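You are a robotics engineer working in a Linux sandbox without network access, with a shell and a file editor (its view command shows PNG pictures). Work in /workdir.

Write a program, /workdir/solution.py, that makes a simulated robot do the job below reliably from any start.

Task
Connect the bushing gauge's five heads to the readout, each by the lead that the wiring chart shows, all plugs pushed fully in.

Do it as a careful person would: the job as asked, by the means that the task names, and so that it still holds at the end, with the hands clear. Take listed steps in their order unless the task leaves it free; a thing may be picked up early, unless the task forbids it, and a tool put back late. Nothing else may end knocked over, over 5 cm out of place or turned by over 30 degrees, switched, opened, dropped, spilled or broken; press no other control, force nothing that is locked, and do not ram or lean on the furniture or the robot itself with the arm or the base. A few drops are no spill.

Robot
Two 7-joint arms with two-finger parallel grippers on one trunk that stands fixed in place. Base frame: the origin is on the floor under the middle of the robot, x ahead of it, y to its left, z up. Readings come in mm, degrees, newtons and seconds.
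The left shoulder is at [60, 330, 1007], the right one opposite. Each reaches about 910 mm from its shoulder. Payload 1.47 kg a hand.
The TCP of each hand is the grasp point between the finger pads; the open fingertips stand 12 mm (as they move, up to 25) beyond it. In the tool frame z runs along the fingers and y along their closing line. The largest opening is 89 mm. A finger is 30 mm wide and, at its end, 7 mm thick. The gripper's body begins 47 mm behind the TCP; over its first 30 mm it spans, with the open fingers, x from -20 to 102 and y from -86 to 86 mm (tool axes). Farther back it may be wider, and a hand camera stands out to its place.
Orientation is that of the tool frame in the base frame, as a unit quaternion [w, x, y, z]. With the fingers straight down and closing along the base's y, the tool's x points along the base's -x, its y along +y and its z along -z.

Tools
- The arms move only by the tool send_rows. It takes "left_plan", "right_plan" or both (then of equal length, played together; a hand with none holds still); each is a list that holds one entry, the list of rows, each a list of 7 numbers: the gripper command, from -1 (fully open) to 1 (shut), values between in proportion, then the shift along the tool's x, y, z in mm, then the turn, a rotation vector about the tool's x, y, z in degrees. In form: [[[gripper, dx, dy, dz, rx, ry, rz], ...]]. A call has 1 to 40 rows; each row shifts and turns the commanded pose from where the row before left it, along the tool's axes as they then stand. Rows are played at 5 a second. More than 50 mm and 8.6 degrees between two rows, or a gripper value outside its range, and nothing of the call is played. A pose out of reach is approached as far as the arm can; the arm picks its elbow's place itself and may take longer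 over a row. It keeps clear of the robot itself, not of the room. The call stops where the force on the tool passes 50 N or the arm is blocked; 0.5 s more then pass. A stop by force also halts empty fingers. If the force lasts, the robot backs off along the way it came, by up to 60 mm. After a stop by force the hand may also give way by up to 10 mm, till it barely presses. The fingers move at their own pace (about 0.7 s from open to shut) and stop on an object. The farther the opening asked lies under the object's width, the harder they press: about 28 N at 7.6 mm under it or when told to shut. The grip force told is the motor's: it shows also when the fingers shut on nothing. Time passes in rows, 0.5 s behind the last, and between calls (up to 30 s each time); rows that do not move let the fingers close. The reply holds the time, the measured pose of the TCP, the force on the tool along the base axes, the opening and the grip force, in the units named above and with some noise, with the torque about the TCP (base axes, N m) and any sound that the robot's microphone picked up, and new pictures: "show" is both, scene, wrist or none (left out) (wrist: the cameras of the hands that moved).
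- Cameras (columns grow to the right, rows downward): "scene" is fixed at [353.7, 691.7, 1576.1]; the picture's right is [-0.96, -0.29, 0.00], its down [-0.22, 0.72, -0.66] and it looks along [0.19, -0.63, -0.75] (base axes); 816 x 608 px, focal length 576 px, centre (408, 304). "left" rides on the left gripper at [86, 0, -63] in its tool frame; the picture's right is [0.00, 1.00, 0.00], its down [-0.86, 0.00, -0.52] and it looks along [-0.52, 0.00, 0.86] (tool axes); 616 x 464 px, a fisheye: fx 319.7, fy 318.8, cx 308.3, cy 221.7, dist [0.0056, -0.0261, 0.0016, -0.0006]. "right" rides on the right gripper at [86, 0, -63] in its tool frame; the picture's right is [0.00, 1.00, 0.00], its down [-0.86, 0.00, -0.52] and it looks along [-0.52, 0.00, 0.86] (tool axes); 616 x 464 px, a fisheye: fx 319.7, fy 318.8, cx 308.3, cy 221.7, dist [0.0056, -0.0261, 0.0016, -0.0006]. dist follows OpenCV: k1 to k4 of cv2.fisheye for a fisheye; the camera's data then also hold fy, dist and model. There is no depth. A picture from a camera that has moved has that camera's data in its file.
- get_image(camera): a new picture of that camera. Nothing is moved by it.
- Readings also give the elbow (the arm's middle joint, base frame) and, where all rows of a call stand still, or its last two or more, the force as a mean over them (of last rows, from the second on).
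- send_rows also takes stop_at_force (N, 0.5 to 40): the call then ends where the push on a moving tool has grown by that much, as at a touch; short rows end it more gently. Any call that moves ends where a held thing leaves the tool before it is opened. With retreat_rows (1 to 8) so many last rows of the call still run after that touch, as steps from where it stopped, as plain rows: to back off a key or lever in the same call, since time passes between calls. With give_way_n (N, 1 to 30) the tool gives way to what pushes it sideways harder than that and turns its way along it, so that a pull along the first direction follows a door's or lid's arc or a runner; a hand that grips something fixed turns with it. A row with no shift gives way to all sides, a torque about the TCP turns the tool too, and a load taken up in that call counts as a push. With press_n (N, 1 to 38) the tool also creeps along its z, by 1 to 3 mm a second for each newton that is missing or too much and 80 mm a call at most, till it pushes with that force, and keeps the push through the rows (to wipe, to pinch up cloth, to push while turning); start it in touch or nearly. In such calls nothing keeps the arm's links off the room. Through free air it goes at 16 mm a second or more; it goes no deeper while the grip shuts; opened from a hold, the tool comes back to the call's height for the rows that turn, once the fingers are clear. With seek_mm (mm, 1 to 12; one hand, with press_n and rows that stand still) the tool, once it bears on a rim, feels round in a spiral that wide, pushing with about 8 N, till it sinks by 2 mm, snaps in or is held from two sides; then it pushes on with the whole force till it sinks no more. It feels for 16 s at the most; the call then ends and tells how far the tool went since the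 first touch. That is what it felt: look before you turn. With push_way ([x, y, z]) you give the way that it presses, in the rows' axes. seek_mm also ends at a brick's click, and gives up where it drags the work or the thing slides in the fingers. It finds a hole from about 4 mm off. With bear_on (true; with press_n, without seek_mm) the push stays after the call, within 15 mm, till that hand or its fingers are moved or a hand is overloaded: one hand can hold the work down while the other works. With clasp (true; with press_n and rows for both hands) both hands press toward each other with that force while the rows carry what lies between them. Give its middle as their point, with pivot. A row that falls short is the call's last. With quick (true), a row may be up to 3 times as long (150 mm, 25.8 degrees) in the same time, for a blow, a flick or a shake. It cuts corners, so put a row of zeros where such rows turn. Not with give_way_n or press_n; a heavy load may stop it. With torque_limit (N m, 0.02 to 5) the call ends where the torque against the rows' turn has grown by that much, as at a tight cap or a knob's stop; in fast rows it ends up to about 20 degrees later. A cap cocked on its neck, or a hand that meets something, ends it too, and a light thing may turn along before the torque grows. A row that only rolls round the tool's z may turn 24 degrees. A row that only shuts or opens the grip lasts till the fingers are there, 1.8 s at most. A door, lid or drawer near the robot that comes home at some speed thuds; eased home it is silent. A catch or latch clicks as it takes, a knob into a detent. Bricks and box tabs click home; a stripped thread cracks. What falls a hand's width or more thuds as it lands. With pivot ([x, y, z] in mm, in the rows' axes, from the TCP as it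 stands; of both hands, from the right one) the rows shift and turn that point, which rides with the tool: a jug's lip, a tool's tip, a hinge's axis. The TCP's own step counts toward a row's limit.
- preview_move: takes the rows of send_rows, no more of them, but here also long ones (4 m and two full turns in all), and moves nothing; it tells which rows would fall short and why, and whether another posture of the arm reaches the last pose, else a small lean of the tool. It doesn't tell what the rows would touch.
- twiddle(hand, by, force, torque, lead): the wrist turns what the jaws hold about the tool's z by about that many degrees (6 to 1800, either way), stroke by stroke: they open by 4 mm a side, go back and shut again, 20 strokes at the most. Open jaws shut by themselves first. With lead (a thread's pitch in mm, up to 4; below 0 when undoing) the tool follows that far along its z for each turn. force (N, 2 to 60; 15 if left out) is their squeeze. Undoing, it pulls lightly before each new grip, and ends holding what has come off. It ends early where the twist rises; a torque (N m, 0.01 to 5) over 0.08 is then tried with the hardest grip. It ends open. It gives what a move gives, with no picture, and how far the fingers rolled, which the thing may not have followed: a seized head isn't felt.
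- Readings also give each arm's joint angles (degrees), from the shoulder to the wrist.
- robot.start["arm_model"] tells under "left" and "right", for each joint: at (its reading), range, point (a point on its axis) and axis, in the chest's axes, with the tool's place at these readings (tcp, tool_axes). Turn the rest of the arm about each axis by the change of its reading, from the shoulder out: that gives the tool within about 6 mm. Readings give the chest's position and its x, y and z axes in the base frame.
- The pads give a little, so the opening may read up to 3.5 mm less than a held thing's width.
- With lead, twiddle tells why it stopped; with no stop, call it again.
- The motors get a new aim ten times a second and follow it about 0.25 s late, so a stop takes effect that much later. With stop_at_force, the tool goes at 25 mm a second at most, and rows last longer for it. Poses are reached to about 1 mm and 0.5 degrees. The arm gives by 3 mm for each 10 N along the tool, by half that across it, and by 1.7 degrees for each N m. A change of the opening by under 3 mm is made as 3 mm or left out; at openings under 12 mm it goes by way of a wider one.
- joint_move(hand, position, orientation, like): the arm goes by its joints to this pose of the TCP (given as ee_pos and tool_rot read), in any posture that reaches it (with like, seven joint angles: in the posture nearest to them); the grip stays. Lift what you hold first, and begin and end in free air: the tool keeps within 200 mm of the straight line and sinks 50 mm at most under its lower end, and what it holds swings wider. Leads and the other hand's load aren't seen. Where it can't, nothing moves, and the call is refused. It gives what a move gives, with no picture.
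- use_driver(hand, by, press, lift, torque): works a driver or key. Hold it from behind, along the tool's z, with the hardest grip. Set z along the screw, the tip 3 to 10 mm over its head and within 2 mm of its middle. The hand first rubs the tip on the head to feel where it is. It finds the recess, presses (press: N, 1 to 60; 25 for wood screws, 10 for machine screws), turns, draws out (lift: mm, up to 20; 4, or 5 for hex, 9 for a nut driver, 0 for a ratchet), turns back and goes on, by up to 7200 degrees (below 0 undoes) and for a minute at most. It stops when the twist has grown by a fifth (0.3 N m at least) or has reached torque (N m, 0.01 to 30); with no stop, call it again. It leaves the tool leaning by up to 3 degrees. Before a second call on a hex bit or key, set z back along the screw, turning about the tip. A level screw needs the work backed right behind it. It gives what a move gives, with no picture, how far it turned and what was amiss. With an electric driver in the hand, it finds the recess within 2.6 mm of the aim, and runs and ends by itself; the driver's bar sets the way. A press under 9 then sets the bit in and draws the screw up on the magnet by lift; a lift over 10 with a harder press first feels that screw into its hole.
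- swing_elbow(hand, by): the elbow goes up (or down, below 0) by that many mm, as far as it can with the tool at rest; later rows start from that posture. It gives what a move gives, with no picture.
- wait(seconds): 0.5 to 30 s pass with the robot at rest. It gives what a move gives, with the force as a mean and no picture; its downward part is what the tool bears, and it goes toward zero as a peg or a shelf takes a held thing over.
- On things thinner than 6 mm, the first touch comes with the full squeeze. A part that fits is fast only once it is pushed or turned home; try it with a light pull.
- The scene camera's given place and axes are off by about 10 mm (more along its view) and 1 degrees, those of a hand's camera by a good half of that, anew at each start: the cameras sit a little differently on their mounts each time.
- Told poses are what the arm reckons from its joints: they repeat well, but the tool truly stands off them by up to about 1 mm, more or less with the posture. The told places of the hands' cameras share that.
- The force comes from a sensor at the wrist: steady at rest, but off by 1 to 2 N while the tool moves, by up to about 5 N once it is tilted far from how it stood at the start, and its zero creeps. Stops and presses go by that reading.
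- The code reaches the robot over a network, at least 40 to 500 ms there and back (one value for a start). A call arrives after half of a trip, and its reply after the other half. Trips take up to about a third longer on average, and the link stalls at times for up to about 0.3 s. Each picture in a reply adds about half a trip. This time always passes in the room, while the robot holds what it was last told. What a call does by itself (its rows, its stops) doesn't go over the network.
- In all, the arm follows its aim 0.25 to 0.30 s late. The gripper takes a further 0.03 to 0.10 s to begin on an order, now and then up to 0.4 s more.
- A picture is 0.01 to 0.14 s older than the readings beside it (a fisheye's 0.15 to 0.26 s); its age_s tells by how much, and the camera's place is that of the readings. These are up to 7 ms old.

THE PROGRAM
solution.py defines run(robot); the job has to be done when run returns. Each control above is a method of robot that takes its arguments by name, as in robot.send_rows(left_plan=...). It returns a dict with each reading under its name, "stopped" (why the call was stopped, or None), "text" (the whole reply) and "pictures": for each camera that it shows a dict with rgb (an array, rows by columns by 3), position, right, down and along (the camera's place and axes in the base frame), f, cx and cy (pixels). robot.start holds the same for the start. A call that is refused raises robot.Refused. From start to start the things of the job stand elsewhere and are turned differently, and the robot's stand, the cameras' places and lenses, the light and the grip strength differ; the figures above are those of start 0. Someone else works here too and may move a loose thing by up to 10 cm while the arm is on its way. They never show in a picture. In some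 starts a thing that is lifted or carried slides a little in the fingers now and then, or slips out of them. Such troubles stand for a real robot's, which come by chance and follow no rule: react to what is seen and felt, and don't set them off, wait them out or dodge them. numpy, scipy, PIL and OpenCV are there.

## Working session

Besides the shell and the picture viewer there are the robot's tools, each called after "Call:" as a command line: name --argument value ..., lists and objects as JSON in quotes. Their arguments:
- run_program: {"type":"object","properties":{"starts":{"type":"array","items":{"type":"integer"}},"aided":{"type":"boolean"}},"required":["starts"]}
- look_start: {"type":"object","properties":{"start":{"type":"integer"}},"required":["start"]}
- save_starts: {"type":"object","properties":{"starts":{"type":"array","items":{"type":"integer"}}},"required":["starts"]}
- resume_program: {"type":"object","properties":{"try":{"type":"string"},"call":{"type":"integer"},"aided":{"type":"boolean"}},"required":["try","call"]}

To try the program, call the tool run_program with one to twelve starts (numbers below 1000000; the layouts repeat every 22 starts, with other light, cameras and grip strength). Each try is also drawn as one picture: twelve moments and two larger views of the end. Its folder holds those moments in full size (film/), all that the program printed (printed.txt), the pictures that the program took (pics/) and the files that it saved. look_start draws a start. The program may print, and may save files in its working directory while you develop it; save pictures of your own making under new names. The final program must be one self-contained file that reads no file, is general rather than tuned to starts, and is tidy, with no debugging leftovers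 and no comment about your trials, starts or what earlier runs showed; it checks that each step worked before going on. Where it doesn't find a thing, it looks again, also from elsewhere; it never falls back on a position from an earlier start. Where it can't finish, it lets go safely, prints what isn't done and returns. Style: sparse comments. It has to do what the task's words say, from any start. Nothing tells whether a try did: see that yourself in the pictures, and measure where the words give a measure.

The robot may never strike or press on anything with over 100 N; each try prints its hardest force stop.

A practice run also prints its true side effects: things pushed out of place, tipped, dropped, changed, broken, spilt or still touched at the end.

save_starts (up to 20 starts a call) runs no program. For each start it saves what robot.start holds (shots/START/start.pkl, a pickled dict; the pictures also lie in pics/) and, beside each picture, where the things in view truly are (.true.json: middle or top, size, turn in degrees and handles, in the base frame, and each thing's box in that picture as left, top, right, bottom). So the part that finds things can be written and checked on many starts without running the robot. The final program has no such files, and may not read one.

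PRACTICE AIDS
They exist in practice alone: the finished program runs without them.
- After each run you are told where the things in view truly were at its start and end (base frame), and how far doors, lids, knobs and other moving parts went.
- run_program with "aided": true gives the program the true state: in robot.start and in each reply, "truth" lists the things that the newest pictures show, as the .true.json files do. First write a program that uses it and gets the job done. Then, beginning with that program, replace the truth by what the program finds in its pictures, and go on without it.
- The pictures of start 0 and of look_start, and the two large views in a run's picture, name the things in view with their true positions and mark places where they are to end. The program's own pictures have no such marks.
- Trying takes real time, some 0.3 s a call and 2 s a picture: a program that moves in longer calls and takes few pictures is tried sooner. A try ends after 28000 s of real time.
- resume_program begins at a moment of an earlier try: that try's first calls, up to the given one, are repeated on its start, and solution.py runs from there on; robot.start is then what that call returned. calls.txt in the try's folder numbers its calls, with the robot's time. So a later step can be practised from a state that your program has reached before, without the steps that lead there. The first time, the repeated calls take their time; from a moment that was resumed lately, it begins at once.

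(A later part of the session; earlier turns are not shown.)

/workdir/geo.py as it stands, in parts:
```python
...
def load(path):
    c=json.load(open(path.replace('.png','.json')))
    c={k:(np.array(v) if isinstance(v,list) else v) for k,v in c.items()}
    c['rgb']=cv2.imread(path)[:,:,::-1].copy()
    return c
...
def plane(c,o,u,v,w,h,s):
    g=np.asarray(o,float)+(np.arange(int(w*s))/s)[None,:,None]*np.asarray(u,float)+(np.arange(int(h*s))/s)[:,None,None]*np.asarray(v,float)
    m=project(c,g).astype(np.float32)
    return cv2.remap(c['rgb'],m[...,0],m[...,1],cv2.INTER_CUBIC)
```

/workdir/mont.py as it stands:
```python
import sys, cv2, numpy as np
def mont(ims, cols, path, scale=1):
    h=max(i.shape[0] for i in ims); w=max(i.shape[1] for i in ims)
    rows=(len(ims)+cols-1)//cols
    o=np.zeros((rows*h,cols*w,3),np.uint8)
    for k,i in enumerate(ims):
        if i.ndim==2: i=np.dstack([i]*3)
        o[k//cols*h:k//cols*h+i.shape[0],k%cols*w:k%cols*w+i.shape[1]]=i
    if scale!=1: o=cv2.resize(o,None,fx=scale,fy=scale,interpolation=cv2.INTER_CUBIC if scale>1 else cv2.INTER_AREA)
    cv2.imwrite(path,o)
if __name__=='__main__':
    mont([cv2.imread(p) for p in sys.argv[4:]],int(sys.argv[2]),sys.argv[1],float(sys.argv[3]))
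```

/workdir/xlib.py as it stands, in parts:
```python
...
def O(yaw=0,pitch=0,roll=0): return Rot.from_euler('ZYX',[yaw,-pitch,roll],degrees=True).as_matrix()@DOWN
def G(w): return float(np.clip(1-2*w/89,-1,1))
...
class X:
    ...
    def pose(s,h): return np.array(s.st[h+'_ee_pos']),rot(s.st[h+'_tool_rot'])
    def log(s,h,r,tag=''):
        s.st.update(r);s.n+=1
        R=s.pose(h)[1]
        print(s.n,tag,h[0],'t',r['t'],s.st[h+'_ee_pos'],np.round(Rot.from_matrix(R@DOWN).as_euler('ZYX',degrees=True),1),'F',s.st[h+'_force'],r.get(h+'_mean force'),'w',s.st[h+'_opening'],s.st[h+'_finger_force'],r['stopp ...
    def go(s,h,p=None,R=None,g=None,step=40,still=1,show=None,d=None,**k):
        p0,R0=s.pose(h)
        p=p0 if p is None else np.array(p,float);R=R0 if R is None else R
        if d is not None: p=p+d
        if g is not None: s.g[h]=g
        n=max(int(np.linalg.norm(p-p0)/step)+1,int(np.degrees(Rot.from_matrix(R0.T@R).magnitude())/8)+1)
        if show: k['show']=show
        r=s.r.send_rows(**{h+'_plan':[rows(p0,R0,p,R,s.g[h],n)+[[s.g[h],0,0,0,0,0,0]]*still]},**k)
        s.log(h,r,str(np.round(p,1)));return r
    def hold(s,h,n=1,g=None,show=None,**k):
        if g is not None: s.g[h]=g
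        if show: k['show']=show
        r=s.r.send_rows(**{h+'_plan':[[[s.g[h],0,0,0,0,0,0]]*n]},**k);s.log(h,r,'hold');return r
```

View /workdir/v/a.png

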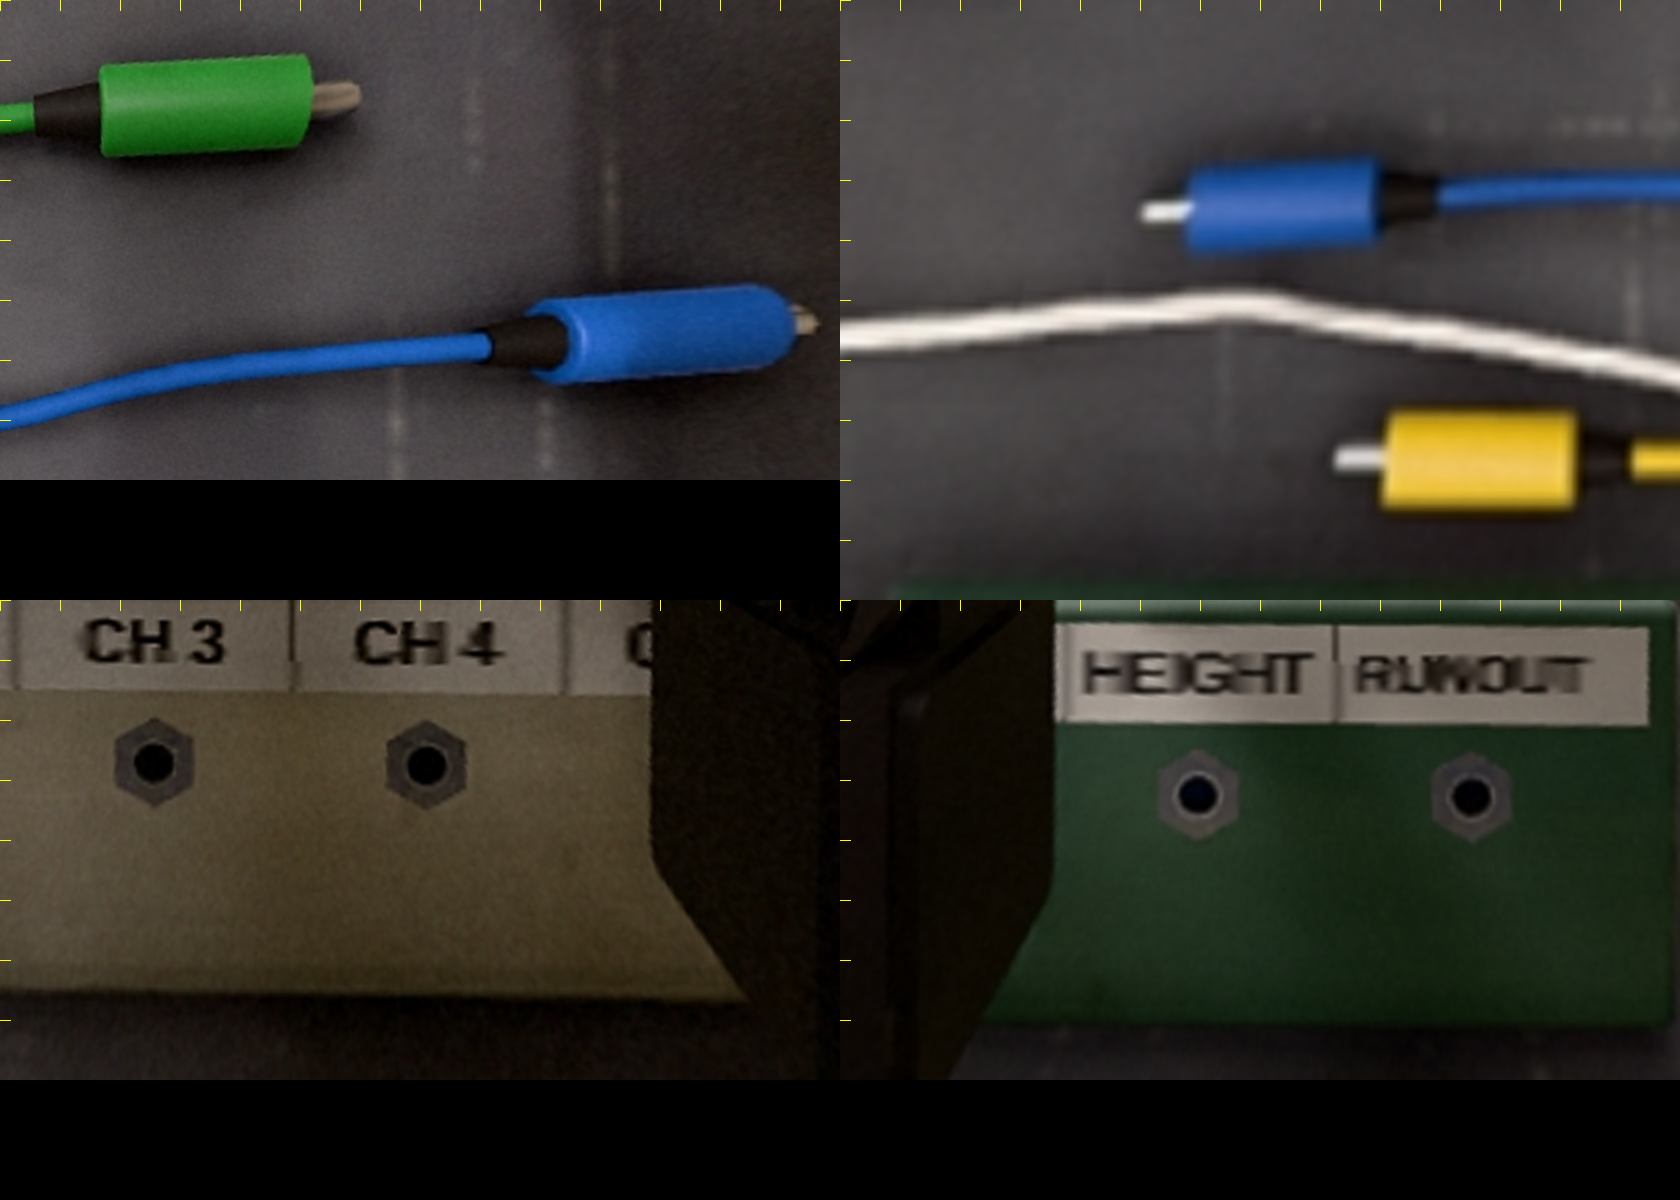

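Call:
run_program --starts '[0]'

```text
start 0: the program ran to its end; ended at 33 s after 22 calls; force stops 0; side effects: none; picture: runs/005_start0/film.png
truly, at the start (base frame, mm): yellow lead middle [668.0, -58.0, 743.0]; yellow plug middle [667.0, 236.0, 746.0], turned 178.0 degrees; yellow plug middle [670.0, -353.0, 746.0], turned 5.0 degrees; red lead middle [537.0, 167.0, 743.0]; red plug middle [586.0, 458.0, 746.0], turned 139.0 degrees; red plug middle [488.0, -123.0, 746.0], turned -8.0 degrees; blue lead middle [609.0, -26.0, 743.0]; blue plug middle [625.0, 268.0, 746.0], turned -3.0 degrees; blue plug middle [590.0, -320.0, 746.0], turned 176.0 degrees; white lead middle [651.0, 91.0, 743.0]; white plug middle [647.0, 386.0, 746.0], turned -179.0 degrees; white plug middle [658.0, -204.0, 746.0], turned 2.0 degrees; green lead middle [565.0, 42.0, 743.0]; green plug middle [576.0, 336.0, 746.0], turned 177.0 degrees; green plug middle [554.0, -253.0, 746.0], turned -2.0 degrees
truly, at the end (base frame, mm): yellow lead middle [669.0, -58.0, 743.0]; yellow plug middle [668.0, 236.0, 746.0], turned 180.0 degrees; yellow plug middle [671.0, -353.0, 746.0], turned 1.0 degrees; red lead middle [537.0, 167.0, 743.0]; red plug middle [586.0, 458.0, 746.0], turned -6.0 degrees; red plug middle [488.0, -123.0, 747.0], turned -1.0 degrees; blue lead middle [581.0, -22.0, 745.0]; blue plug middle [666.0, 216.0, 756.0], turned -63.0 degrees; blue plug middle [588.0, -310.0, 747.0], turned 178.0 degrees; white lead middle [651.0, 91.0, 743.0]; white plug middle [646.0, 386.0, 747.0], turned 177.0 degrees; white plug middle [657.0, -204.0, 747.0], turned 6.0 degrees; green lead middle [564.0, 42.0, 743.0]; green plug middle [575.0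, 336.0, 747.0], turned 172.0 degrees; green plug middle [554.0, -253.0, 747.0], turned 2.0 degrees; master bushing middle [778.0, 210.0, 831.0], turned -90.0 degrees
asked; the commanded pose now lies on the row's line, as far along as the tool got ["stopped in row 11 (left hand): the force on the tool changed by as much as was asked; the commanded pose now lies on the row's line, as far along as the tool got"]
4 hold l t 8.7 [623.8, 259.5, 765.5] [87.  -0.2 -0.1] F [0.3, -0.2, 0.1] [0.02, -0.12, 0.3] w 19.6 0.1  []
5 [623.8 259.5 766. ] l t 9.8 [623.9, 259.5, 765.5] [87.  -0.2 -0.1] F [-0.1, 0.0, 0.0] None w 19.6 0.1  []
6 hold l t 10.9 [623.9, 259.5, 765.6] [87.  -0.2 -0.1] F [0.0, 0.0, 0.3] [-0.02, -0.03, 0.28] w 12.8 27.6  []
7 [623.9 259.5 825.6] l t 12.2 [623.7, 259.6, 825.6] [87.  -0.2 -0.1] F [0.1, -0.1, 0.0] None w 12.8 28.1  []
8 [620. 210. 830.] l t 15.3 [620.8, 210.4, 830.7] [ 0.2 -0.3 -0. ] F [0.1, 0.1, -0.1] None w 12.8 27.9  []
9 [648.  210.  804.1] l t 16.5 [646.5, 209.6, 803.2] [-0.2  0.2 -0.2] F [0.0, 0.2, -0.3] None w 12.8 27.9  []
10 [650.  210.  804.1] l t 17.9 [651.0, 209.9, 804.6] [-0.3  0.2 -0.2] F [0.2, 0.0, -0.4] [0.02, -0.01, -0.17] w 12.8 27.9  []
11 [651.5 210.  804.1] l t 19.3 [651.6, 210.3, 804.2] [ 0.3 -0.3 -0. ] F [0.0, 0.0, -0.2] [0.14, -0.03, -0.19] w 12.8 27.7  []
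12 [653.  210.  804.1] l t 20.6 [652.2, 210.1, 803.9] [0.  0.  0.3] F [-0.2, -0.2, -0.2] [-0.15, -0.01, -0.15] w 12.8 27.9  []
13 [654.5 210.  804.1] l t 21.9 [654.8, 209.8, 804.0] [ 0.  -0.1 -0.2] F [-0.2, -0.1, -0.1] [0.08, -0.05, -0.19] w 12.8 27.6  []
14 [656.  210.  804.1] l t 23.2 [655.7, 210.4, 803.9] [0.  0.  0.3] F [0.0, -0.1, -0.2] [-0.01, -0.03, -0.16] w 12.8 28.0  []
15 [657.5 210.  804.1] l t 24.5 [656.7, 209.9, 803.3] [-0.   0.6 -0.3] F [-2.6, 0.3, 0.3] [-2.51, 0.08, 0.22] w 12.8 28.3  []
16 [659.  210.  804.1] l t 25.8 [656.6, 209.8, 803.1] [0.  0.2 0. ] F [-6.2, 0.2, 0.0] [-6.07, 0.45, -0.29] w 12.8 28.2  []
17 [660.5 210.  804.1] l t 27.1 [656.8, 209.7, 803.3] [0.  0.7 0.1] F [-15.9, 1.4, 3.1] [-15.89, 1.38, 2.91] w 12.8 27.8  []
18 [662.  210.  804.1] l t 28.4 [657.7, 209.7, 802.5] [0.  0.9 0.2] F [-24.2, 1.7, 3.2] [-24.36, 1.72, 3.41] w 12.8 28.1  []
19 [663.5 210.  804.1] l t 29.7 [659.7, 209.6, 800.0] [-0.1  0.5  0.1] F [-31.2, 2.2, 1.9] [-30.58, 2.17, 1.85] w 12.8 28.1  []
20 hold l t 31.0 [659.7, 209.6, 800.0] [-0.1  0.5  0.1] F [-31.1, 2.3, 2.0] [-31.01, 2.27, 1.98] w 12.8 27.5  []
21 hold l t 32.1 [674.0, 209.4, 809.2] [-0.1 -1.9 -0.2] F [-4.0, -0.5, 1.0] [-9.55, -0.01, 0.69] w 23.6 0.0  []
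22 [674.  209.4 839.2] l t 33.3 [675.4, 210.4, 839.2] [-0.1 -2.2 -0.1] F [0.0, 0.1, -0.4] None w 23.6 0.0  []
```

```bash
cd /workdir; cd runs/005_start0/pics; ls *.png; python3 - <<'E'
import sys; sys.path.insert(0,'/workdir')
from mont import mont
import cv2,glob
ims=[]
for p in sorted(glob.glob('*_left.png'))[1:]:
    i=cv2.imread(p)[240:400,230:360]
    i=(255*(i/255.)**0.6).astype('uint8')
    ims.append(cv2.resize(i,None,fx=3,fy=3,interpolation=cv2.INTER_CUBIC))
mont(ims,4,'/workdir/v/a.png')
E
head -3 ../printed.txt
```

```text
000_left.png
000_right.png
000_scene.png
003_left.png
007_left.png
011_left.png
016_left.png
021_left.png
024_left.png
026_left.png
027_left.png
1 [620. 268. 850.] l t 3.4 [620.1, 268.5, 850.2] [90.1 -0.   0.2] F [0.0, -0.1, 0.0] None w 19.6 0.1  []
2 [624.1 260.  780. ] l t 4.7 [624.3, 260.2, 779.6] [87.  -0.2 -0.1] F [0.1, -0.1, 0.1] None w 19.6 0.0  []
3 [624.1 260.  755. ] l t 7.6 [625.0, 259.8, 765.4] [87.  -0.2 -0.1] F [-0.3, 0.0, 0.6] None w 20.0 0.1 stopped in row 11 (left hand): the force on the tool changed by as much as was asked; the commanded pose now lies on the row's line, as far along as the tool got ["stopped in row 11 (left hand): the force on the tool changed by as much as was asked; the commanded pose now lies on the row's line, as far along as the tool got"]
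```

View /workdir/v/a.png

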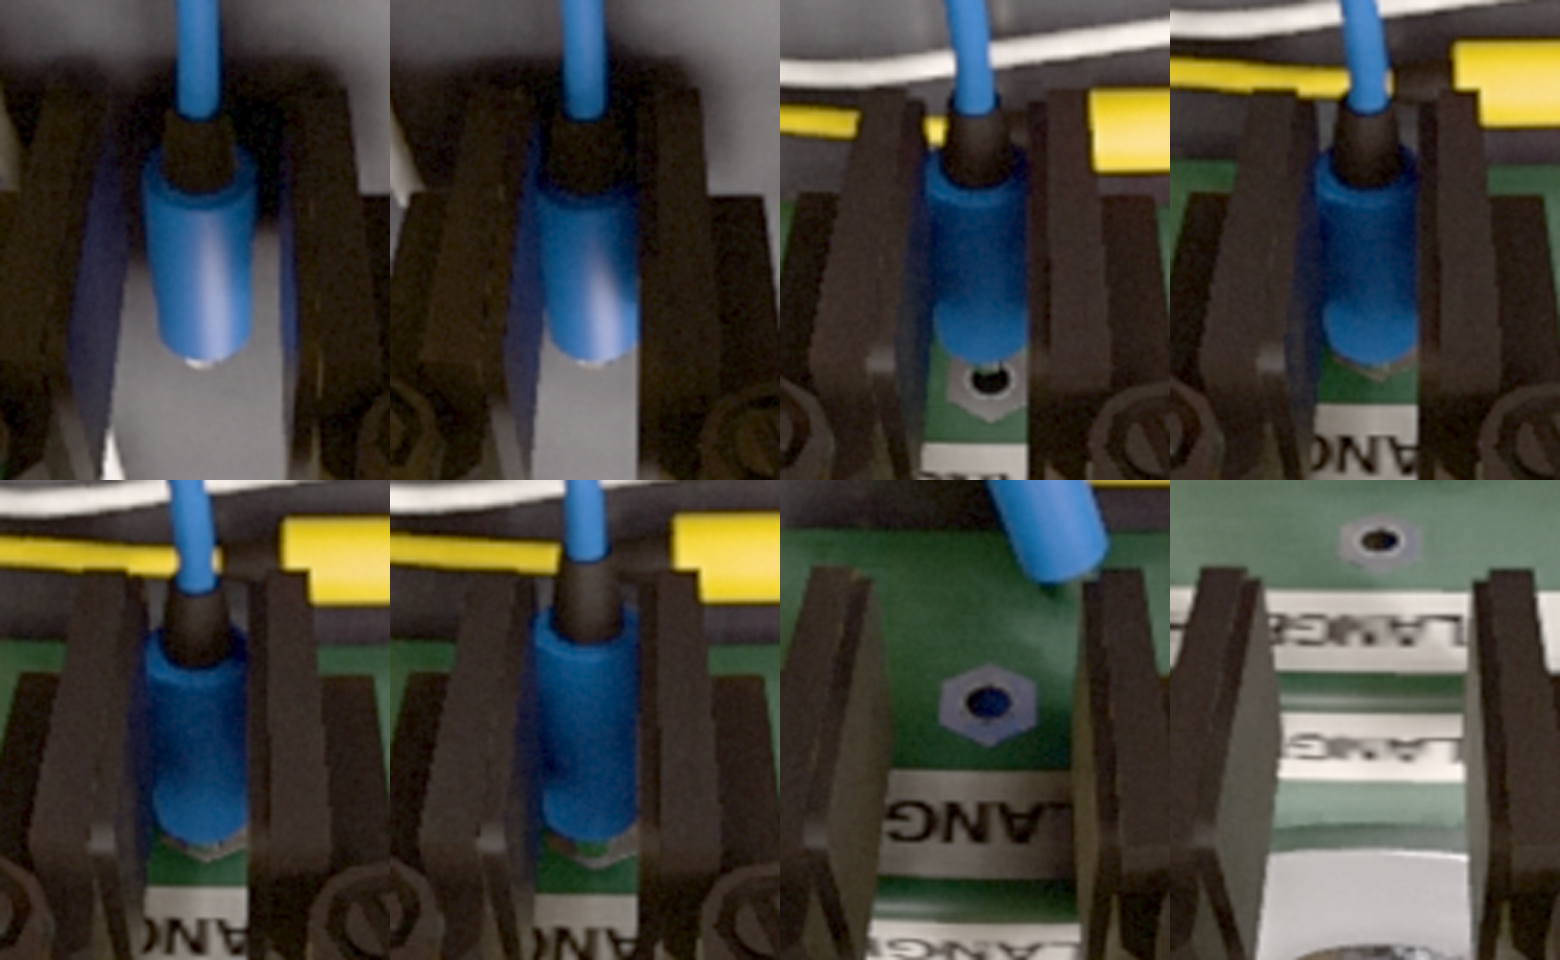

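```bash
cd /workdir; python3 - <<'E'
s=open('xlib.py').read()
s=s.replace("s.n=0\n","s.n=0;s.c={h:s.pose(h) for h in('left','right')};s.quiet=False\n",1)
s=s.replace("p0,R0=s.pose(h)\n","p0,R0=s.c[h]\n")
s=s.replace("s.log(h,r,str(np.round(p,1)));return r","s.log(h,r,str(np.round(p,1)));s.c[h]=(s.pose(h)[0],R) if r['stopped'] else (p,R);return r")
s=s.replace("        print(s.n,","        if not s.quiet: print(s.n,").replace("r['stopped'] or '', [l for l in r['text'].split('\\n') if not l.startswith(('t:','left','right','chest'))]","(r['stopped'] or '')[:60], [l for l in r['text'].split('\\n') if not l.startswith(('t:','left','right','chest','stopped in'))]")
open('xlib.py','w').write(s)
E
cat > solution.py <<'E'
import sys; sys.path.insert(0,'/workdir')
from xlib import *
def run(robot):
    x=X(robot)
    x.go('left',[620,268,850],O(90),G(20))
    x.go('left',[624.1,260,780],O(87))
    x.go('left',[624.1,260,765.3],step=5)
    x.hold('left',1,g=1,show='wrist')
    x.go('left',d=[0,0,60])
    x.go('left',[620,210,830],O(0))
    x.go('left',[648,210,803],O(0),still=2,show='wrist')
    x.quiet=True
    for dz in (3,1.5,0,-1.5,-3):
      for dy in (-1.5,0,1.5,3):
        x.go('left',[653,210+dy,803+dz],O(0),still=1)
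        p=x.pose('left')[0]
        r=x.go('left',[660.5,210+dy,803+dz],O(0),step=.7,stop_at_force=2,still=0)
        print(dy,dz,p,x.pose('left')[0],x.st['left_force'],bool(r['stopped']),'sound' in r['text'])
        x.go('left',d=[-6,0,0],still=0)
    x.hold('left',3,show='wrist')
E
```

```text
(no output)
```

Call:
run_program --starts '[0]'

```text
start 0: the program ran to its end; ended at 108 s after 68 calls; force stops 0; side effects: gw blue lead a is still touched; picture: runs/006_start0/film.png
truly, at the start (base frame, mm): yellow lead middle [668.0, -58.0, 743.0]; yellow plug middle [667.0, 236.0, 746.0], turned 178.0 degrees; yellow plug middle [670.0, -353.0, 746.0], turned 5.0 degrees; red lead middle [537.0, 167.0, 743.0]; red plug middle [586.0, 458.0, 746.0], turned 139.0 degrees; red plug middle [488.0, -123.0, 746.0], turned -8.0 degrees; blue lead middle [609.0, -26.0, 743.0]; blue plug middle [625.0, 268.0, 746.0], turned -3.0 degrees; blue plug middle [590.0, -320.0, 746.0], turned 176.0 degrees; white lead middle [651.0, 91.0, 743.0]; white plug middle [647.0, 386.0, 746.0], turned -179.0 degrees; white plug middle [658.0, -204.0, 746.0], turned 2.0 degrees; green lead middle [565.0, 42.0, 743.0]; green plug middle [576.0, 336.0, 746.0], turned 177.0 degrees; green plug middle [554.0, -253.0, 746.0], turned -2.0 degrees
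truly, at the end (base frame, mm): yellow lead middle [668.0, -58.0, 743.0]; yellow plug middle [667.0, 236.0, 746.0], turned 178.0 degrees; yellow plug middle [670.0, -353.0, 746.0], turned 5.0 degrees; red lead middle [537.0, 167.0, 743.0]; red plug middle [586.0, 458.0, 746.0], turned 139.0 degrees; red plug middle [488.0, -123.0, 746.0], turned -8.0 degrees; blue lead middle [581.0, -19.0, 751.0]; blue plug middle [659.0, 214.0, 781.0], turned -117.0 degrees; blue plug middle [590.0, -310.0, 747.0], turned 178.0 degrees; white lead middle [651.0, 91.0, 743.0]; white plug middle [646.0, 386.0, 747.0], turned 180.0 degrees; white plug middle [658.0, -204.0, 746.0], turned 2.0 degrees; green lead middle [565.0, 42.0, 743.0]; green plug middle [576.0, 336.0, 746.0], turned 177.0 degrees; green plug middle [554.0, -253.0, 746.0], turned -2.0 degrees; master bushing middle [778.0, 210.0, 831.0], turned -90.0 degrees
1 [620. 268. 850.] l t 3.4 [620.1, 268.5, 850.2] [90.1 -0.   0.2] F [0.0, -0.1, 0.0] None w 19.6 0.1  []
2 [624.1 260.  780. ] l t 4.7 [624.0, 260.6, 780.4] [86.9 -0.2 -0.1] F [0.0, 0.1, 0.0] None w 19.6 0.0  []
3 [624.1 260.  765.3] l t 6.2 [624.1, 260.8, 765.9] [87.  -0.3 -0.2] F [0.0, -0.2, -0.1] None w 19.6 0.0  []
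4 hold l t 7.2 [624.3, 259.7, 765.8] [86.9 -0.3 -0.2] F [0.2, 0.1, 0.2] [0.07, 0.03, 0.06] w 12.8 28.1  []
5 [624.1 260.  825.3] l t 8.6 [623.8, 260.0, 825.6] [87.  0.  0.] F [0.0, 0.0, -0.2] None w 12.8 27.7  []
6 [620. 210. 830.] l t 11.7 [619.8, 210.3, 830.2] [0.  0.  0.2] F [0.0, 0.1, -0.4] None w 12.8 27.9  []
7 [648. 210. 803.] l t 13.0 [647.2, 210.4, 802.7] [0.  0.  0.2] F [-0.1, 0.1, -0.2] [0.66, -0.23, -0.58] w 12.8 28.0  []
-1.5 3 [653.2 209.2 805.9] [657.9 209.  805.3] [-0.5, 0.1, -0.1] True False
0 3 [652.8 209.8 806.8] [658.1 209.8 806.8] [-0.3, -0.2, -0.3] True False
1.5 3 [652.6 211.  805.7] [657.9 211.6 805.5] [-0.4, 0.0, -0.1] True False
3 3 [652.9 212.4 805.8] [657.8 212.8 806.1] [-0.6, -0.1, 0.2] True False
-1.5 1.5 [653.3 208.4 804.8] [658.  208.5 804.2] [-0.5, 0.0, -0.3] True False
0 1.5 [653.6 209.6 804.9] [657.8 210.2 804.6] [-0.8, -0.1, -0.2] True False
1.5 1.5 [652.9 211.3 804.6] [658.  211.3 804.5] [-0.4, -0.1, -0.3] True False
3 1.5 [652.8 212.6 805. ] [658.  212.7 804.6] [-0.4, -0.1, 0.0] True False
-1.5 0 [652.9 208.4 803.6] [657.9 208.7 802.8] [-0.6, 0.2, -0.6] True False
0 0 [653.7 210.  803. ] [658.  209.6 803.2] [-0.5, -0.1, -0.2] True False
1.5 0 [653.2 211.8 803.6] [657.8 211.9 803. ] [-0.5, -0.2, -0.3] True False
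3 0 [652.8 213.1 803.5] [657.9 212.9 803.2] [-0.1, -0.1, -0.2] True False
-1.5 -1.5 [653.3 208.7 802.2] [658.8 209.6 800.2] [-0.5, 1.3, -2.0] True False
0 -1.5 [652.8 208.7 802.7] [658.  209.5 801. ] [0.0, 0.6, -2.9] True False
1.5 -1.5 [653.6 210.6 803.2] [658.5 210.2 801.6] [-0.3, -1.5, -2.3] True False
3 -1.5 [653.3 213.6 803.7] [658.  214.  803.1] [-0.5, 0.0, -0.4] True False
-1.5 -3 [652.6 208.5 800.3] [659.  208.4 800. ] [0.3, -0.1, 0.0] True False
0 -3 [653.1 210.5 799.9] [658.3 209.7 801.4] [-1.4, 0.1, 2.2] True False
1.5 -3 [652.9 211.1 799. ] [658.2 211.2 798.8] [-0.3, -0.1, 0.0] True False
3 -3 [653.3 213.6 799.8] [658.1 213.4 799.2] [-0.4, 0.1, -0.1] True False
```

```bash
cd /workdir; cat > solution.py <<'E'
import sys; sys.path.insert(0,'/workdir')
from xlib import *
def run(robot):
    x=X(robot)
    x.go('left',[653,210,801.2],O(0),still=2,show='wrist')
    for i in range(16):
        x.go('left',[657+i*1.2,210,801.2],O(0),still=2,show='wrist' if i%4==3 else None)
        if abs(x.st['left_force'][0])>27: break
    x.hold('left',3,show='wrist')
    for i in range(8):
        x.go('left',d=[-1.2,0,0],still=2)
        if x.st['left_force'][0]>3: break
    x.go('left',d=[1,0,0],still=2)
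    x.hold('left',1,g=G(24),show='wrist')
    x.go('left',d=[0,0,30],show='wrist')
    x.go('left',d=[0,0,40],show='wrist')
E
```

```text
(no output)
```

Call:
resume_program --try "runs/006_start0" --call 7

```text
start 0: the program ran to its end; ended at 53 s after 30 calls; force stops 0; side effects: none; picture: runs/007_start0/film.png
truly, at the start (base frame, mm): yellow lead middle [668.0, -58.0, 743.0]; yellow plug middle [667.0, 236.0, 746.0], turned 178.0 degrees; yellow plug middle [670.0, -353.0, 746.0], turned 5.0 degrees; red lead middle [537.0, 167.0, 743.0]; red plug middle [586.0, 458.0, 746.0], turned 139.0 degrees; red plug middle [488.0, -123.0, 746.0], turned -8.0 degrees; blue lead middle [609.0, -26.0, 743.0]; blue plug middle [625.0, 268.0, 746.0], turned -3.0 degrees; blue plug middle [590.0, -320.0, 746.0], turned 176.0 degrees; white lead middle [651.0, 91.0, 743.0]; white plug middle [647.0, 386.0, 746.0], turned -179.0 degrees; white plug middle [658.0, -204.0, 746.0], turned 2.0 degrees; green lead middle [565.0, 42.0, 743.0]; green plug middle [576.0, 336.0, 746.0], turned 177.0 degrees; green plug middle [554.0, -253.0, 746.0], turned -2.0 degrees
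truly, at the end (base frame, mm): yellow lead middle [668.0, -58.0, 743.0]; yellow plug middle [667.0, 236.0, 746.0], turned 178.0 degrees; yellow plug middle [670.0, -353.0, 746.0], turned 5.0 degrees; red lead middle [537.0, 167.0, 743.0]; red plug middle [586.0, 458.0, 746.0], turned 139.0 degrees; red plug middle [488.0, -123.0, 746.0], turned -8.0 degrees; blue lead middle [586.0, -20.0, 751.0]; blue plug middle [675.0, 210.0, 780.0], turned -98.0 degrees; blue plug middle [590.0, -310.0, 747.0], turned 178.0 degrees; white lead middle [651.0, 91.0, 743.0]; white plug middle [646.0, 386.0, 747.0], turned 180.0 degrees; white plug middle [658.0, -204.0, 746.0], turned 2.0 degrees; green lead middle [565.0, 42.0, 743.0]; green plug middle [576.0, 336.0, 746.0], turned 177.0 degrees; green plug middle [554.0, -253.0, 746.0], turned -2.0 degrees; master bushing middle [778.0, 210.0, 831.0], turned -90.0 degrees
1 [667.8 210.  801.2] l t 27.3 [663.5, 209.8, 800.3] [-0.   0.6 -0.2] F [-14.4, 1.2, 2.5] [-14.25, 1.28, 2.36] w 12.8 28.0  []
12 [669.  210.  801.2] l t 28.8 [666.9, 209.8, 800.2] [-0.   0.3 -0.2] F [-9.1, 0.7, 0.0] [-9.07, 0.66, -0.17] w 12.8 27.7  ['heard: snap']
13 [670.2 210.  801.2] l t 30.1 [667.5, 210.0, 800.3] [-0.1  0.3 -0.2] F [-9.9, 0.4, 0.2] [-9.74, 0.42, 0.21] w 12.8 28.0  []
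14 [671.4 210.  801.2] l t 31.4 [667.5, 210.0, 800.3] [-0.1  0.5 -0.2] F [-13.6, 0.5, 2.1] [-13.23, 0.62, 1.66] w 12.8 27.6  []
15 [672.6 210.  801.2] l t 32.7 [667.6, 210.0, 800.4] [-0.   0.7 -0.2] F [-16.9, 1.6, 3.1] [-16.84, 1.5, 3.13] w 12.8 28.1  []
16 [673.8 210.  801.2] l t 34.0 [667.6, 209.9, 800.4] [-0.   0.8 -0.2] F [-19.2, 1.9, 3.7] [-19.22, 1.56, 4.0] w 12.8 28.1  []
17 [675.  210.  801.2] l t 35.3 [667.7, 209.9, 800.5] [-0.1  0.9 -0.2] F [-21.7, 1.8, 4.8] [-21.63, 1.59, 4.85] w 12.8 27.6  []
18 hold l t 36.6 [667.7, 209.9, 800.4] [-0.1  0.9 -0.2] F [-21.7, 1.5, 4.8] [-21.78, 1.58, 4.88] w 12.8 27.5  []
19 [673.8 210.  801.2] l t 38.0 [667.7, 209.9, 800.4] [-0.1  0.8 -0.2] F [-19.3, 1.6, 4.0] [-19.34, 1.56, 3.91] w 12.8 28.0  []
20 [672.6 210.  801.2] l t 39.3 [667.6, 209.9, 800.3] [-0.   0.7 -0.2] F [-17.2, 1.6, 3.0] [-16.88, 1.53, 3.07] w 12.8 27.9  []
21 [671.4 210.  801.2] l t 40.5 [667.6, 210.0, 800.3] [-0.1  0.5 -0.2] F [-13.8, 0.5, 1.8] [-13.96, 0.71, 1.83] w 12.8 28.4  []
22 [670.2 210.  801.2] l t 41.8 [667.6, 210.0, 800.2] [-0.1  0.3 -0.2] F [-11.8, 0.6, 0.9] [-11.71, 0.65, 0.93] w 12.8 27.7  []
23 [669.  210.  801.2] l t 43.1 [667.5, 210.0, 800.2] [-0.   0.3 -0.2] F [-6.1, 0.4, -2.6] [-6.38, 0.49, -2.35] w 12.8 27.9  []
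24 [667.8 210.  801.2] l t 44.4 [667.5, 210.0, 800.1] [-0.1  0.1 -0.3] F [-2.8, -0.7, -4.0] [-2.72, -0.49, -4.04] w 12.8 27.5  []
25 [666.6 210.  801.2] l t 45.7 [667.4, 210.0, 800.1] [ 0.   0.  -0.3] F [0.6, -0.4, -5.7] [0.48, -0.55, -5.58] w 12.8 28.3  []
26 [665.4 210.  801.2] l t 47.0 [667.4, 210.0, 800.0] [ 0.  -0.1 -0.3] F [3.6, -0.6, -6.9] [3.44, -0.51, -6.78] w 12.8 27.6  []
27 [666.4 210.  801.2] l t 48.2 [667.4, 210.0, 800.1] [ 0.   0.  -0.3] F [0.9, -0.2, -5.5] [0.92, -0.34, -5.6] w 12.8 28.3  []
28 hold l t 50.2 [667.6, 210.0, 800.3] [ 0.   0.  -0.3] F [-0.1, -0.1, 0.1] [-0.36, 0.13, -0.29] w 23.6 0.1  []
29 [666.4 210.  831.2] l t 51.3 [667.7, 209.8, 831.9] [ 0.   0.  -0.3] F [0.1, 0.1, 0.2] None w 23.6 0.1  []
30 [666.4 210.  871.2] l t 52.7 [666.9, 209.8, 871.6] [ 0.   0.  -0.3] F [-0.1, 0.0, 0.1] None w 23.6 0.0  []
```

```bash
cd /workdir; head -12 runs/007_start0/printed.txt; cd runs/007_start0/pics;  python3 - <<'E'
import sys; sys.path.insert(0,'/workdir')
from mont import mont
import cv2,glob
ims=[]
F=sorted(glob.glob('*_left.png'));print(F)
for p in F[-8:]:
    i=cv2.imread(p)[(180 if p==F[-1] else 240):,230:360][:160]
    i=(255*(i/255.)**0.6).astype('uint8')
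    ims.append(cv2.resize(i,None,fx=2,fy=2,interpolation=cv2.INTER_CUBIC))
mont(ims,4,'/workdir/v/a.png')
E
```

```text
1 [653.  210.  801.2] l t 14.3 [653.9, 210.0, 801.7] [ 0.  -0.2 -0.2] F [-0.2, 0.1, 0.0] [0.05, -0.14, 0.03] w 12.8 28.0  []
2 [657.  210.  801.2] l t 15.7 [658.2, 209.7, 801.6] [ 0.  -0.2 -0.2] F [-0.1, -0.1, -0.1] [0.05, -0.09, -0.2] w 12.8 27.3  []
3 [658.2 210.  801.2] l t 16.9 [658.2, 209.7, 800.2] [-0.   0.1 -0.3] F [-1.7, -0.4, -2.7] [-1.42, -0.38, -1.97] w 12.8 27.7  []
4 [659.4 210.  801.2] l t 18.2 [659.7, 210.1, 800.1] [-0.1  0.1 -0.2] F [-3.4, 0.2, -2.1] [-3.23, 0.1, -2.27] w 12.8 27.2  []
5 [660.6 210.  801.2] l t 19.5 [660.0, 209.9, 800.2] [-0.   0.2 -0.2] F [-4.8, 0.1, -1.7] [-4.72, 0.33, -1.81] w 12.8 27.9  []
6 [661.8 210.  801.2] l t 20.9 [660.4, 209.9, 800.3] [-0.   0.2 -0.2] F [-5.4, 0.4, -1.4] [-5.58, 0.39, -1.63] w 12.8 28.0  []
7 [663.  210.  801.2] l t 22.1 [661.6, 209.7, 800.2] [-0.1  0.2 -0.2] F [-6.2, 0.4, -1.4] [-6.67, 0.25, -1.39] w 12.8 27.6  []
8 [664.2 210.  801.2] l t 23.4 [662.1, 209.7, 800.3] [-0.1  0.3 -0.2] F [-8.4, 0.4, -0.5] [-8.31, 0.37, -0.59] w 12.8 28.3  []
9 [665.4 210.  801.2] l t 24.7 [662.4, 209.7, 800.5] [-0.1  0.5 -0.2] F [-10.1, 0.3, 0.0] [-10.15, 0.3, 0.4] w 12.8 27.9  []
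10 [666.6 210.  801.2] l t 26.1 [663.2, 209.8, 800.2] [-0.   0.5 -0.2] F [-13.0, 1.1, 1.8] [-12.89, 1.06, 1.82] w 12.8 27.8  []
11 [667.8 210.  801.2] l t 27.3 [663.5, 209.8, 800.3] [-0.   0.6 -0.2] F [-14.4, 1.2, 2.5] [-14.25, 1.28, 2.36] w 12.8 28.0  []
12 [669.  210.  801.2] l t 28.8 [666.9, 209.8, 800.2] [-0.   0.3 -0.2] F [-9.1, 0.7, 0.0] [-9.07, 0.66, -0.17] w 12.8 27.7  ['heard: snap']
['010_left.png', '011_left.png', '016_left.png', '021_left.png', '026_left.png', '031_left.png', '032_left.png', '045_left.png', '046_left.png', '047_left.png']
```

View /workdir/v/a.png

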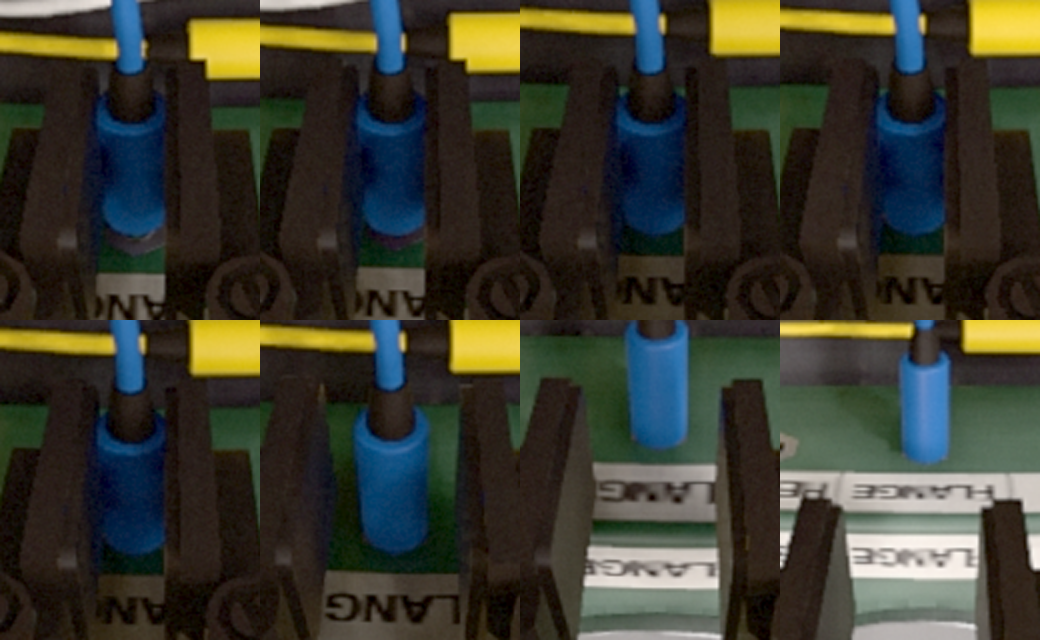

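```bash
cd /workdir; cat > solution.py <<'E'
import sys; sys.path.insert(0,'/workdir')
from xlib import *
def run(robot):
    x=X(robot)
    x.go('left',[656,212,803.2],O(0),still=2,show='wrist')
    r=x.hold('left',3,press_n=20,seek_mm=5,push_way=[-1,0,0],show='wrist')
    print(r['text'])
    x.hold('left',3)
    x.hold('left',1,g=G(24),show='wrist')
    x.c['left']=x.pose('left')
    x.go('left',d=[0,0,30],show='wrist')
E
```

```text
(no output)
```

Call:
resume_program --try "runs/006_start0" --call 7

```text
start 0: the program ran to its end; ended at 22 s after 5 calls; force stops 0; side effects: none; picture: runs/008_start0/film.png
truly, at the start (base frame, mm): yellow lead middle [668.0, -58.0, 743.0]; yellow plug middle [667.0, 236.0, 746.0], turned 178.0 degrees; yellow plug middle [670.0, -353.0, 746.0], turned 5.0 degrees; red lead middle [537.0, 167.0, 743.0]; red plug middle [586.0, 458.0, 746.0], turned 139.0 degrees; red plug middle [488.0, -123.0, 746.0], turned -8.0 degrees; blue lead middle [609.0, -26.0, 743.0]; blue plug middle [625.0, 268.0, 746.0], turned -3.0 degrees; blue plug middle [590.0, -320.0, 746.0], turned 176.0 degrees; white lead middle [651.0, 91.0, 743.0]; white plug middle [647.0, 386.0, 746.0], turned -179.0 degrees; white plug middle [658.0, -204.0, 746.0], turned 2.0 degrees; green lead middle [565.0, 42.0, 743.0]; green plug middle [576.0, 336.0, 746.0], turned 177.0 degrees; green plug middle [554.0, -253.0, 746.0], turned -2.0 degrees
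truly, at the end (base frame, mm): yellow lead middle [668.0, -58.0, 743.0]; yellow plug middle [667.0, 236.0, 746.0], turned 178.0 degrees; yellow plug middle [670.0, -353.0, 746.0], turned 5.0 degrees; red lead middle [537.0, 167.0, 743.0]; red plug middle [586.0, 458.0, 746.0], turned 139.0 degrees; red plug middle [488.0, -123.0, 746.0], turned -8.0 degrees; blue lead middle [586.0, -20.0, 751.0]; blue plug middle [674.0, 210.0, 781.0], turned -108.0 degrees; blue plug middle [590.0, -310.0, 747.0], turned 178.0 degrees; white lead middle [651.0, 91.0, 743.0]; white plug middle [646.0, 386.0, 747.0], turned 180.0 degrees; white plug middle [658.0, -204.0, 746.0], turned 2.0 degrees; green lead middle [565.0, 42.0, 743.0]; green plug middle [576.0, 336.0, 746.0], turned 177.0 degrees; green plug middle [554.0, -253.0, 746.0], turned -2.0 degrees; master bushing middle [778.0, 210.0, 831.0], turned -90.0 degrees
1 [656.  212.  803.2] l t 14.3 [657.1, 211.9, 803.5] [ 0.  -0.2 -0.2] F [0.0, -0.1, 0.0] [0.09, -0.17, 0.05] w 12.8 28.0  []
2 hold l t 18.8 [668.6, 209.9, 801.3] [-0.2  3.7 -0.4] F [-1.0, -0.3, -0.6] [-9.15, 0.08, 1.56] w 12.8 27.6 stopped in row 3 (left hand): it sank and bears again, or is ['the left tool went since the first touch: [10.5, -2.0, -1.5]', 'heard: snap']
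t: 18.8
left_ee_pos: [668.6, 209.9, 801.3]
left_tool_rot: [-0.032, 0.002, 0.999, -0.003]
left_force: [-1.0, -0.3, -0.6]
left_mean force: [-9.15, 0.08, 1.56]
left_torque: [0.03, -0.09, 0.0]
left_opening: 12.8
left_finger_force: 27.6
left_joint angles: [20.0, 42.9, -12.3, 83.2, 10.9, 58.5, -175.5]
left_elbow: [286.9, 259.0, 1187.0]
right_ee_pos: [366.4, -139.2, 1118.1]
right_tool_rot: [0.001, 0.0, 1.0, 0.0]
right_force: [-0.2, 0.1, -0.2]
right_mean force: [-0.04, 0.06, -0.19]
right_torque: [-0.01, -0.03, -0.01]
right_opening: 88.8
right_finger_force: 0.0
right_joint angles: [60.2, -23.9, -21.5, 113.5, -8.6, 88.9, -139.4]
right_elbow: [40.0, -404.0, 1295.2]
left joints allow a turn about the tool's z of: [30.0, -360.0]
the left tool went since the first touch: [10.5, -2.0, -1.5]
chest position: [-0.1, -0.2, 1006.9]
chest axes: [[1.0, 0.0, 0.0], [0.0, 1.0, 0.0], [0.0, 0.0, 1.0]]
heard: snap
stopped in row 3 (left hand): it sank and bears again, or is held from two sides; the commanded pose is now the measured one
3 hold l t 20.1 [668.6, 209.9, 801.3] [-0.2  3.7 -0.4] F [-1.1, 0.2, -0.2] [-1.25, -0.04, -0.08] w 12.8 27.8  []
4 hold l t 21.2 [668.6, 209.9, 801.4] [-0.2  3.7 -0.4] F [0.0, 0.0, 0.0] [-0.39, -0.12, 0.01] w 23.6 0.0  []
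5 [668.6 209.9 831.4] l t 22.3 [669.1, 209.9, 832.1] [-0.1  3.6 -0.3] F [-0.1, 0.0, -0.2] None w 23.6 0.0  []
```

```bash
cd /workdir; cat > t1.py <<'E'
import pickle,json,numpy as np,cv2
from geo import *
from mont import mont
def disc(n): return cv2.getStructuringElement(cv2.MORPH_ELLIPSE,(n,n))
ims=[]
for s in range(22):
    d=pickle.load(open(f'shots/{s}/start.pkl','rb'))
    tr=None;out=[]
    for c in ['scene','left','right']:
        for t in json.load(open(f'shots/{s}/pics/000_{c}.true.json'))['things']:
            if 'bush' in t['name']: tr=t['centre']
        im=plane(d['pictures'][c],[300,-600,812],[0,1,0],[1,0,0],1200,700,.25).astype(np.float32)
        lg=np.log(cv2.blur(im,(3,3))+4);ok=im.min(2)>20
        ch=lg-lg.mean(2,keepdims=True);ch-=np.median(ch[ok],0)
        m=(ch[...,1]-ch[...,0]>.2)&(ch[...,1]-ch[...,2]>.05)&ok
        m=cv2.morphologyEx(m.astype('uint8'),cv2.MORPH_OPEN,disc(5))
        m=cv2.morphologyEx(m,cv2.MORPH_CLOSE,disc(15))
        n,l,st,ce=cv2.connectedComponentsWithStats(m)
        if n>1:
            k=1+st[1:,4].argmax();h=cv2.convexHull(np.argwhere(l==k).astype('float32'));r=cv2.minAreaRect(h)
            out.append((c,int(cv2.contourArea(h)*16),np.round(np.array(r[0])*4+[300,-600]).tolist(),np.round(np.array(r[1])*4).tolist()))
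        if s%4==0:
            v=im.astype('uint8')[:,:,::-1].copy();v[m>0,2]=255;ims.append(v)
    print(s,tr,out)
mont(ims,6,'v/a.png')
E
python3 t1.py
```

```text
0 None [('scene', 17368, [738.0, 296.0], [120.0, 172.0]), ('left', 8960, [776.0, 286.0], [84.0, 120.0]), ('right', 21616, [672.0, 132.0], [138.0, 254.0])]
1 [728.0, 260.0, 831.0] [('scene', 10512, [723.0, 175.0], [139.0, 101.0]), ('left', 4880, [582.0, 256.0], [192.0, 28.0]), ('right', 8352, [972.0, 30.0], [180.0, 48.0])]
2 [728.0, 110.0, 831.0] [('scene', 3488, [728.0, -42.0], [136.0, 28.0]), ('left', 4368, [604.0, 104.0], [200.0, 24.0]), ('right', 16920, [603.0, 38.0], [117.0, 241.0])]
3 None [('scene', 8392, [769.0, -20.0], [141.0, 83.0]), ('left', 8304, [636.0, 116.0], [216.0, 40.0]), ('right', 6704, [634.0, 50.0], [204.0, 36.0])]
4 [678.0, 260.0, 831.0] [('scene', 32936, [638.0, 278.0], [236.0, 188.0]), ('left', 5728, [678.0, 348.0], [62.0, 120.0]), ('right', 22304, [620.0, 210.0], [152.0, 212.0])]
5 None [('scene', 1768, [990.0, -122.0], [180.0, 12.0]), ('left', 8104, [644.0, 160.0], [216.0, 40.0]), ('right', 6008, [642.0, 108.0], [184.0, 36.0])]
6 [778.0, 260.0, 831.0] [('scene', 11344, [769.0, 377.0], [81.0, 191.0]), ('left', 8192, [644.0, 258.0], [220.0, 40.0]), ('right', 5872, [630.0, 216.0], [176.0, 36.0])]
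7 [728.0, 260.0, 831.0] [('scene', 3416, [712.0, 380.0], [152.0, 24.0]), ('left', 4904, [608.0, 254.0], [204.0, 28.0]), ('right', 7496, [614.0, 192.0], [200.0, 52.0])]
8 None [('scene', 10360, [779.0, 340.0], [84.0, 179.0]), ('left', 7544, [646.0, 202.0], [220.0, 36.0]), ('right', 6336, [637.0, 152.0], [35.0, 208.0])]
9 [678.0, 260.0, 831.0] [('scene', 19864, [670.0, 348.0], [144.0, 164.0]), ('left', 7744, [686.0, 336.0], [72.0, 116.0]), ('right', 19912, [560.0, 188.0], [150.0, 183.0])]
10 [728.0, 110.0, 831.0] [('scene', 17312, [693.0, 239.0], [159.0, 132.0]), ('left', 7400, [732.0, 184.0], [72.0, 112.0]), ('right', 5688, [586.0, 70.0], [172.0, 36.0])]
11 [728.0, 310.0, 831.0] [('scene', 4216, [744.0, 212.0], [56.0, 88.0]), ('left', 7064, [598.0, 308.0], [35.0, 216.0]), ('right', 22360, [643.0, 212.0], [171.0, 197.0])]
12 None [('scene', 26488, [678.0, 202.0], [260.0, 159.0]), ('left', 6400, [646.0, 104.0], [33.0, 208.0]), ('right', 5400, [931.0, 34.0], [193.0, 30.0])]
13 None [('scene', 1536, [718.0, 356.0], [100.0, 16.0]), ('left', 8592, [648.0, 202.0], [220.0, 40.0]), ('right', 4800, [628.0, 178.0], [140.0, 40.0])]
14 [728.0, 160.0, 831.0] [('scene', 15056, [711.0, 59.0], [122.0, 146.0]), ('left', 4624, [600.0, 162.0], [204.0, 24.0]), ('right', 27808, [684.0, 114.0], [212.0, 192.0])]
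15 None [('scene', 10216, [766.0, 292.0], [78.0, 185.0]), ('left', 25304, [682.0, 263.0], [238.0, 166.0]), ('right', 6528, [776.0, 228.0], [72.0, 112.0])]
16 None [('scene', 11608, [772.0, 339.0], [95.0, 183.0]), ('left', 7024, [646.0, 206.0], [212.0, 36.0]), ('right', 6656, [642.0, 150.0], [204.0, 36.0])]
17 None [('scene', 39160, [744.0, 258.0], [250.0, 213.0]), ('left', 8352, [648.0, 208.0], [224.0, 40.0]), ('right', 6696, [646.0, 158.0], [204.0, 36.0])]
18 None [('scene', 51248, [748.0, 164.0], [304.0, 184.0]), ('left', 8616, [652.0, 100.0], [224.0, 40.0]), ('right', 18152, [656.0, 25.0], [166.0, 184.0])]
19 [678.0, 210.0, 831.0] [('scene', 10832, [650.0, 316.0], [104.0, 154.0]), ('left', 5264, [674.0, 296.0], [57.0, 112.0]), ('right', 27928, [602.0, 138.0], [185.0, 221.0])]
20 None [('scene', 14968, [696.0, 266.0], [108.0, 168.0]), ('left', 29944, [678.0, 162.0], [228.0, 204.0]), ('right', 19592, [648.0, 104.0], [152.0, 208.0])]
21 None [('scene', 11336, [773.0, 383.0], [89.0, 189.0]), ('left', 7984, [640.0, 260.0], [40.0, 216.0]), ('right', 6432, [628.0, 236.0], [177.0, 43.0])]
```

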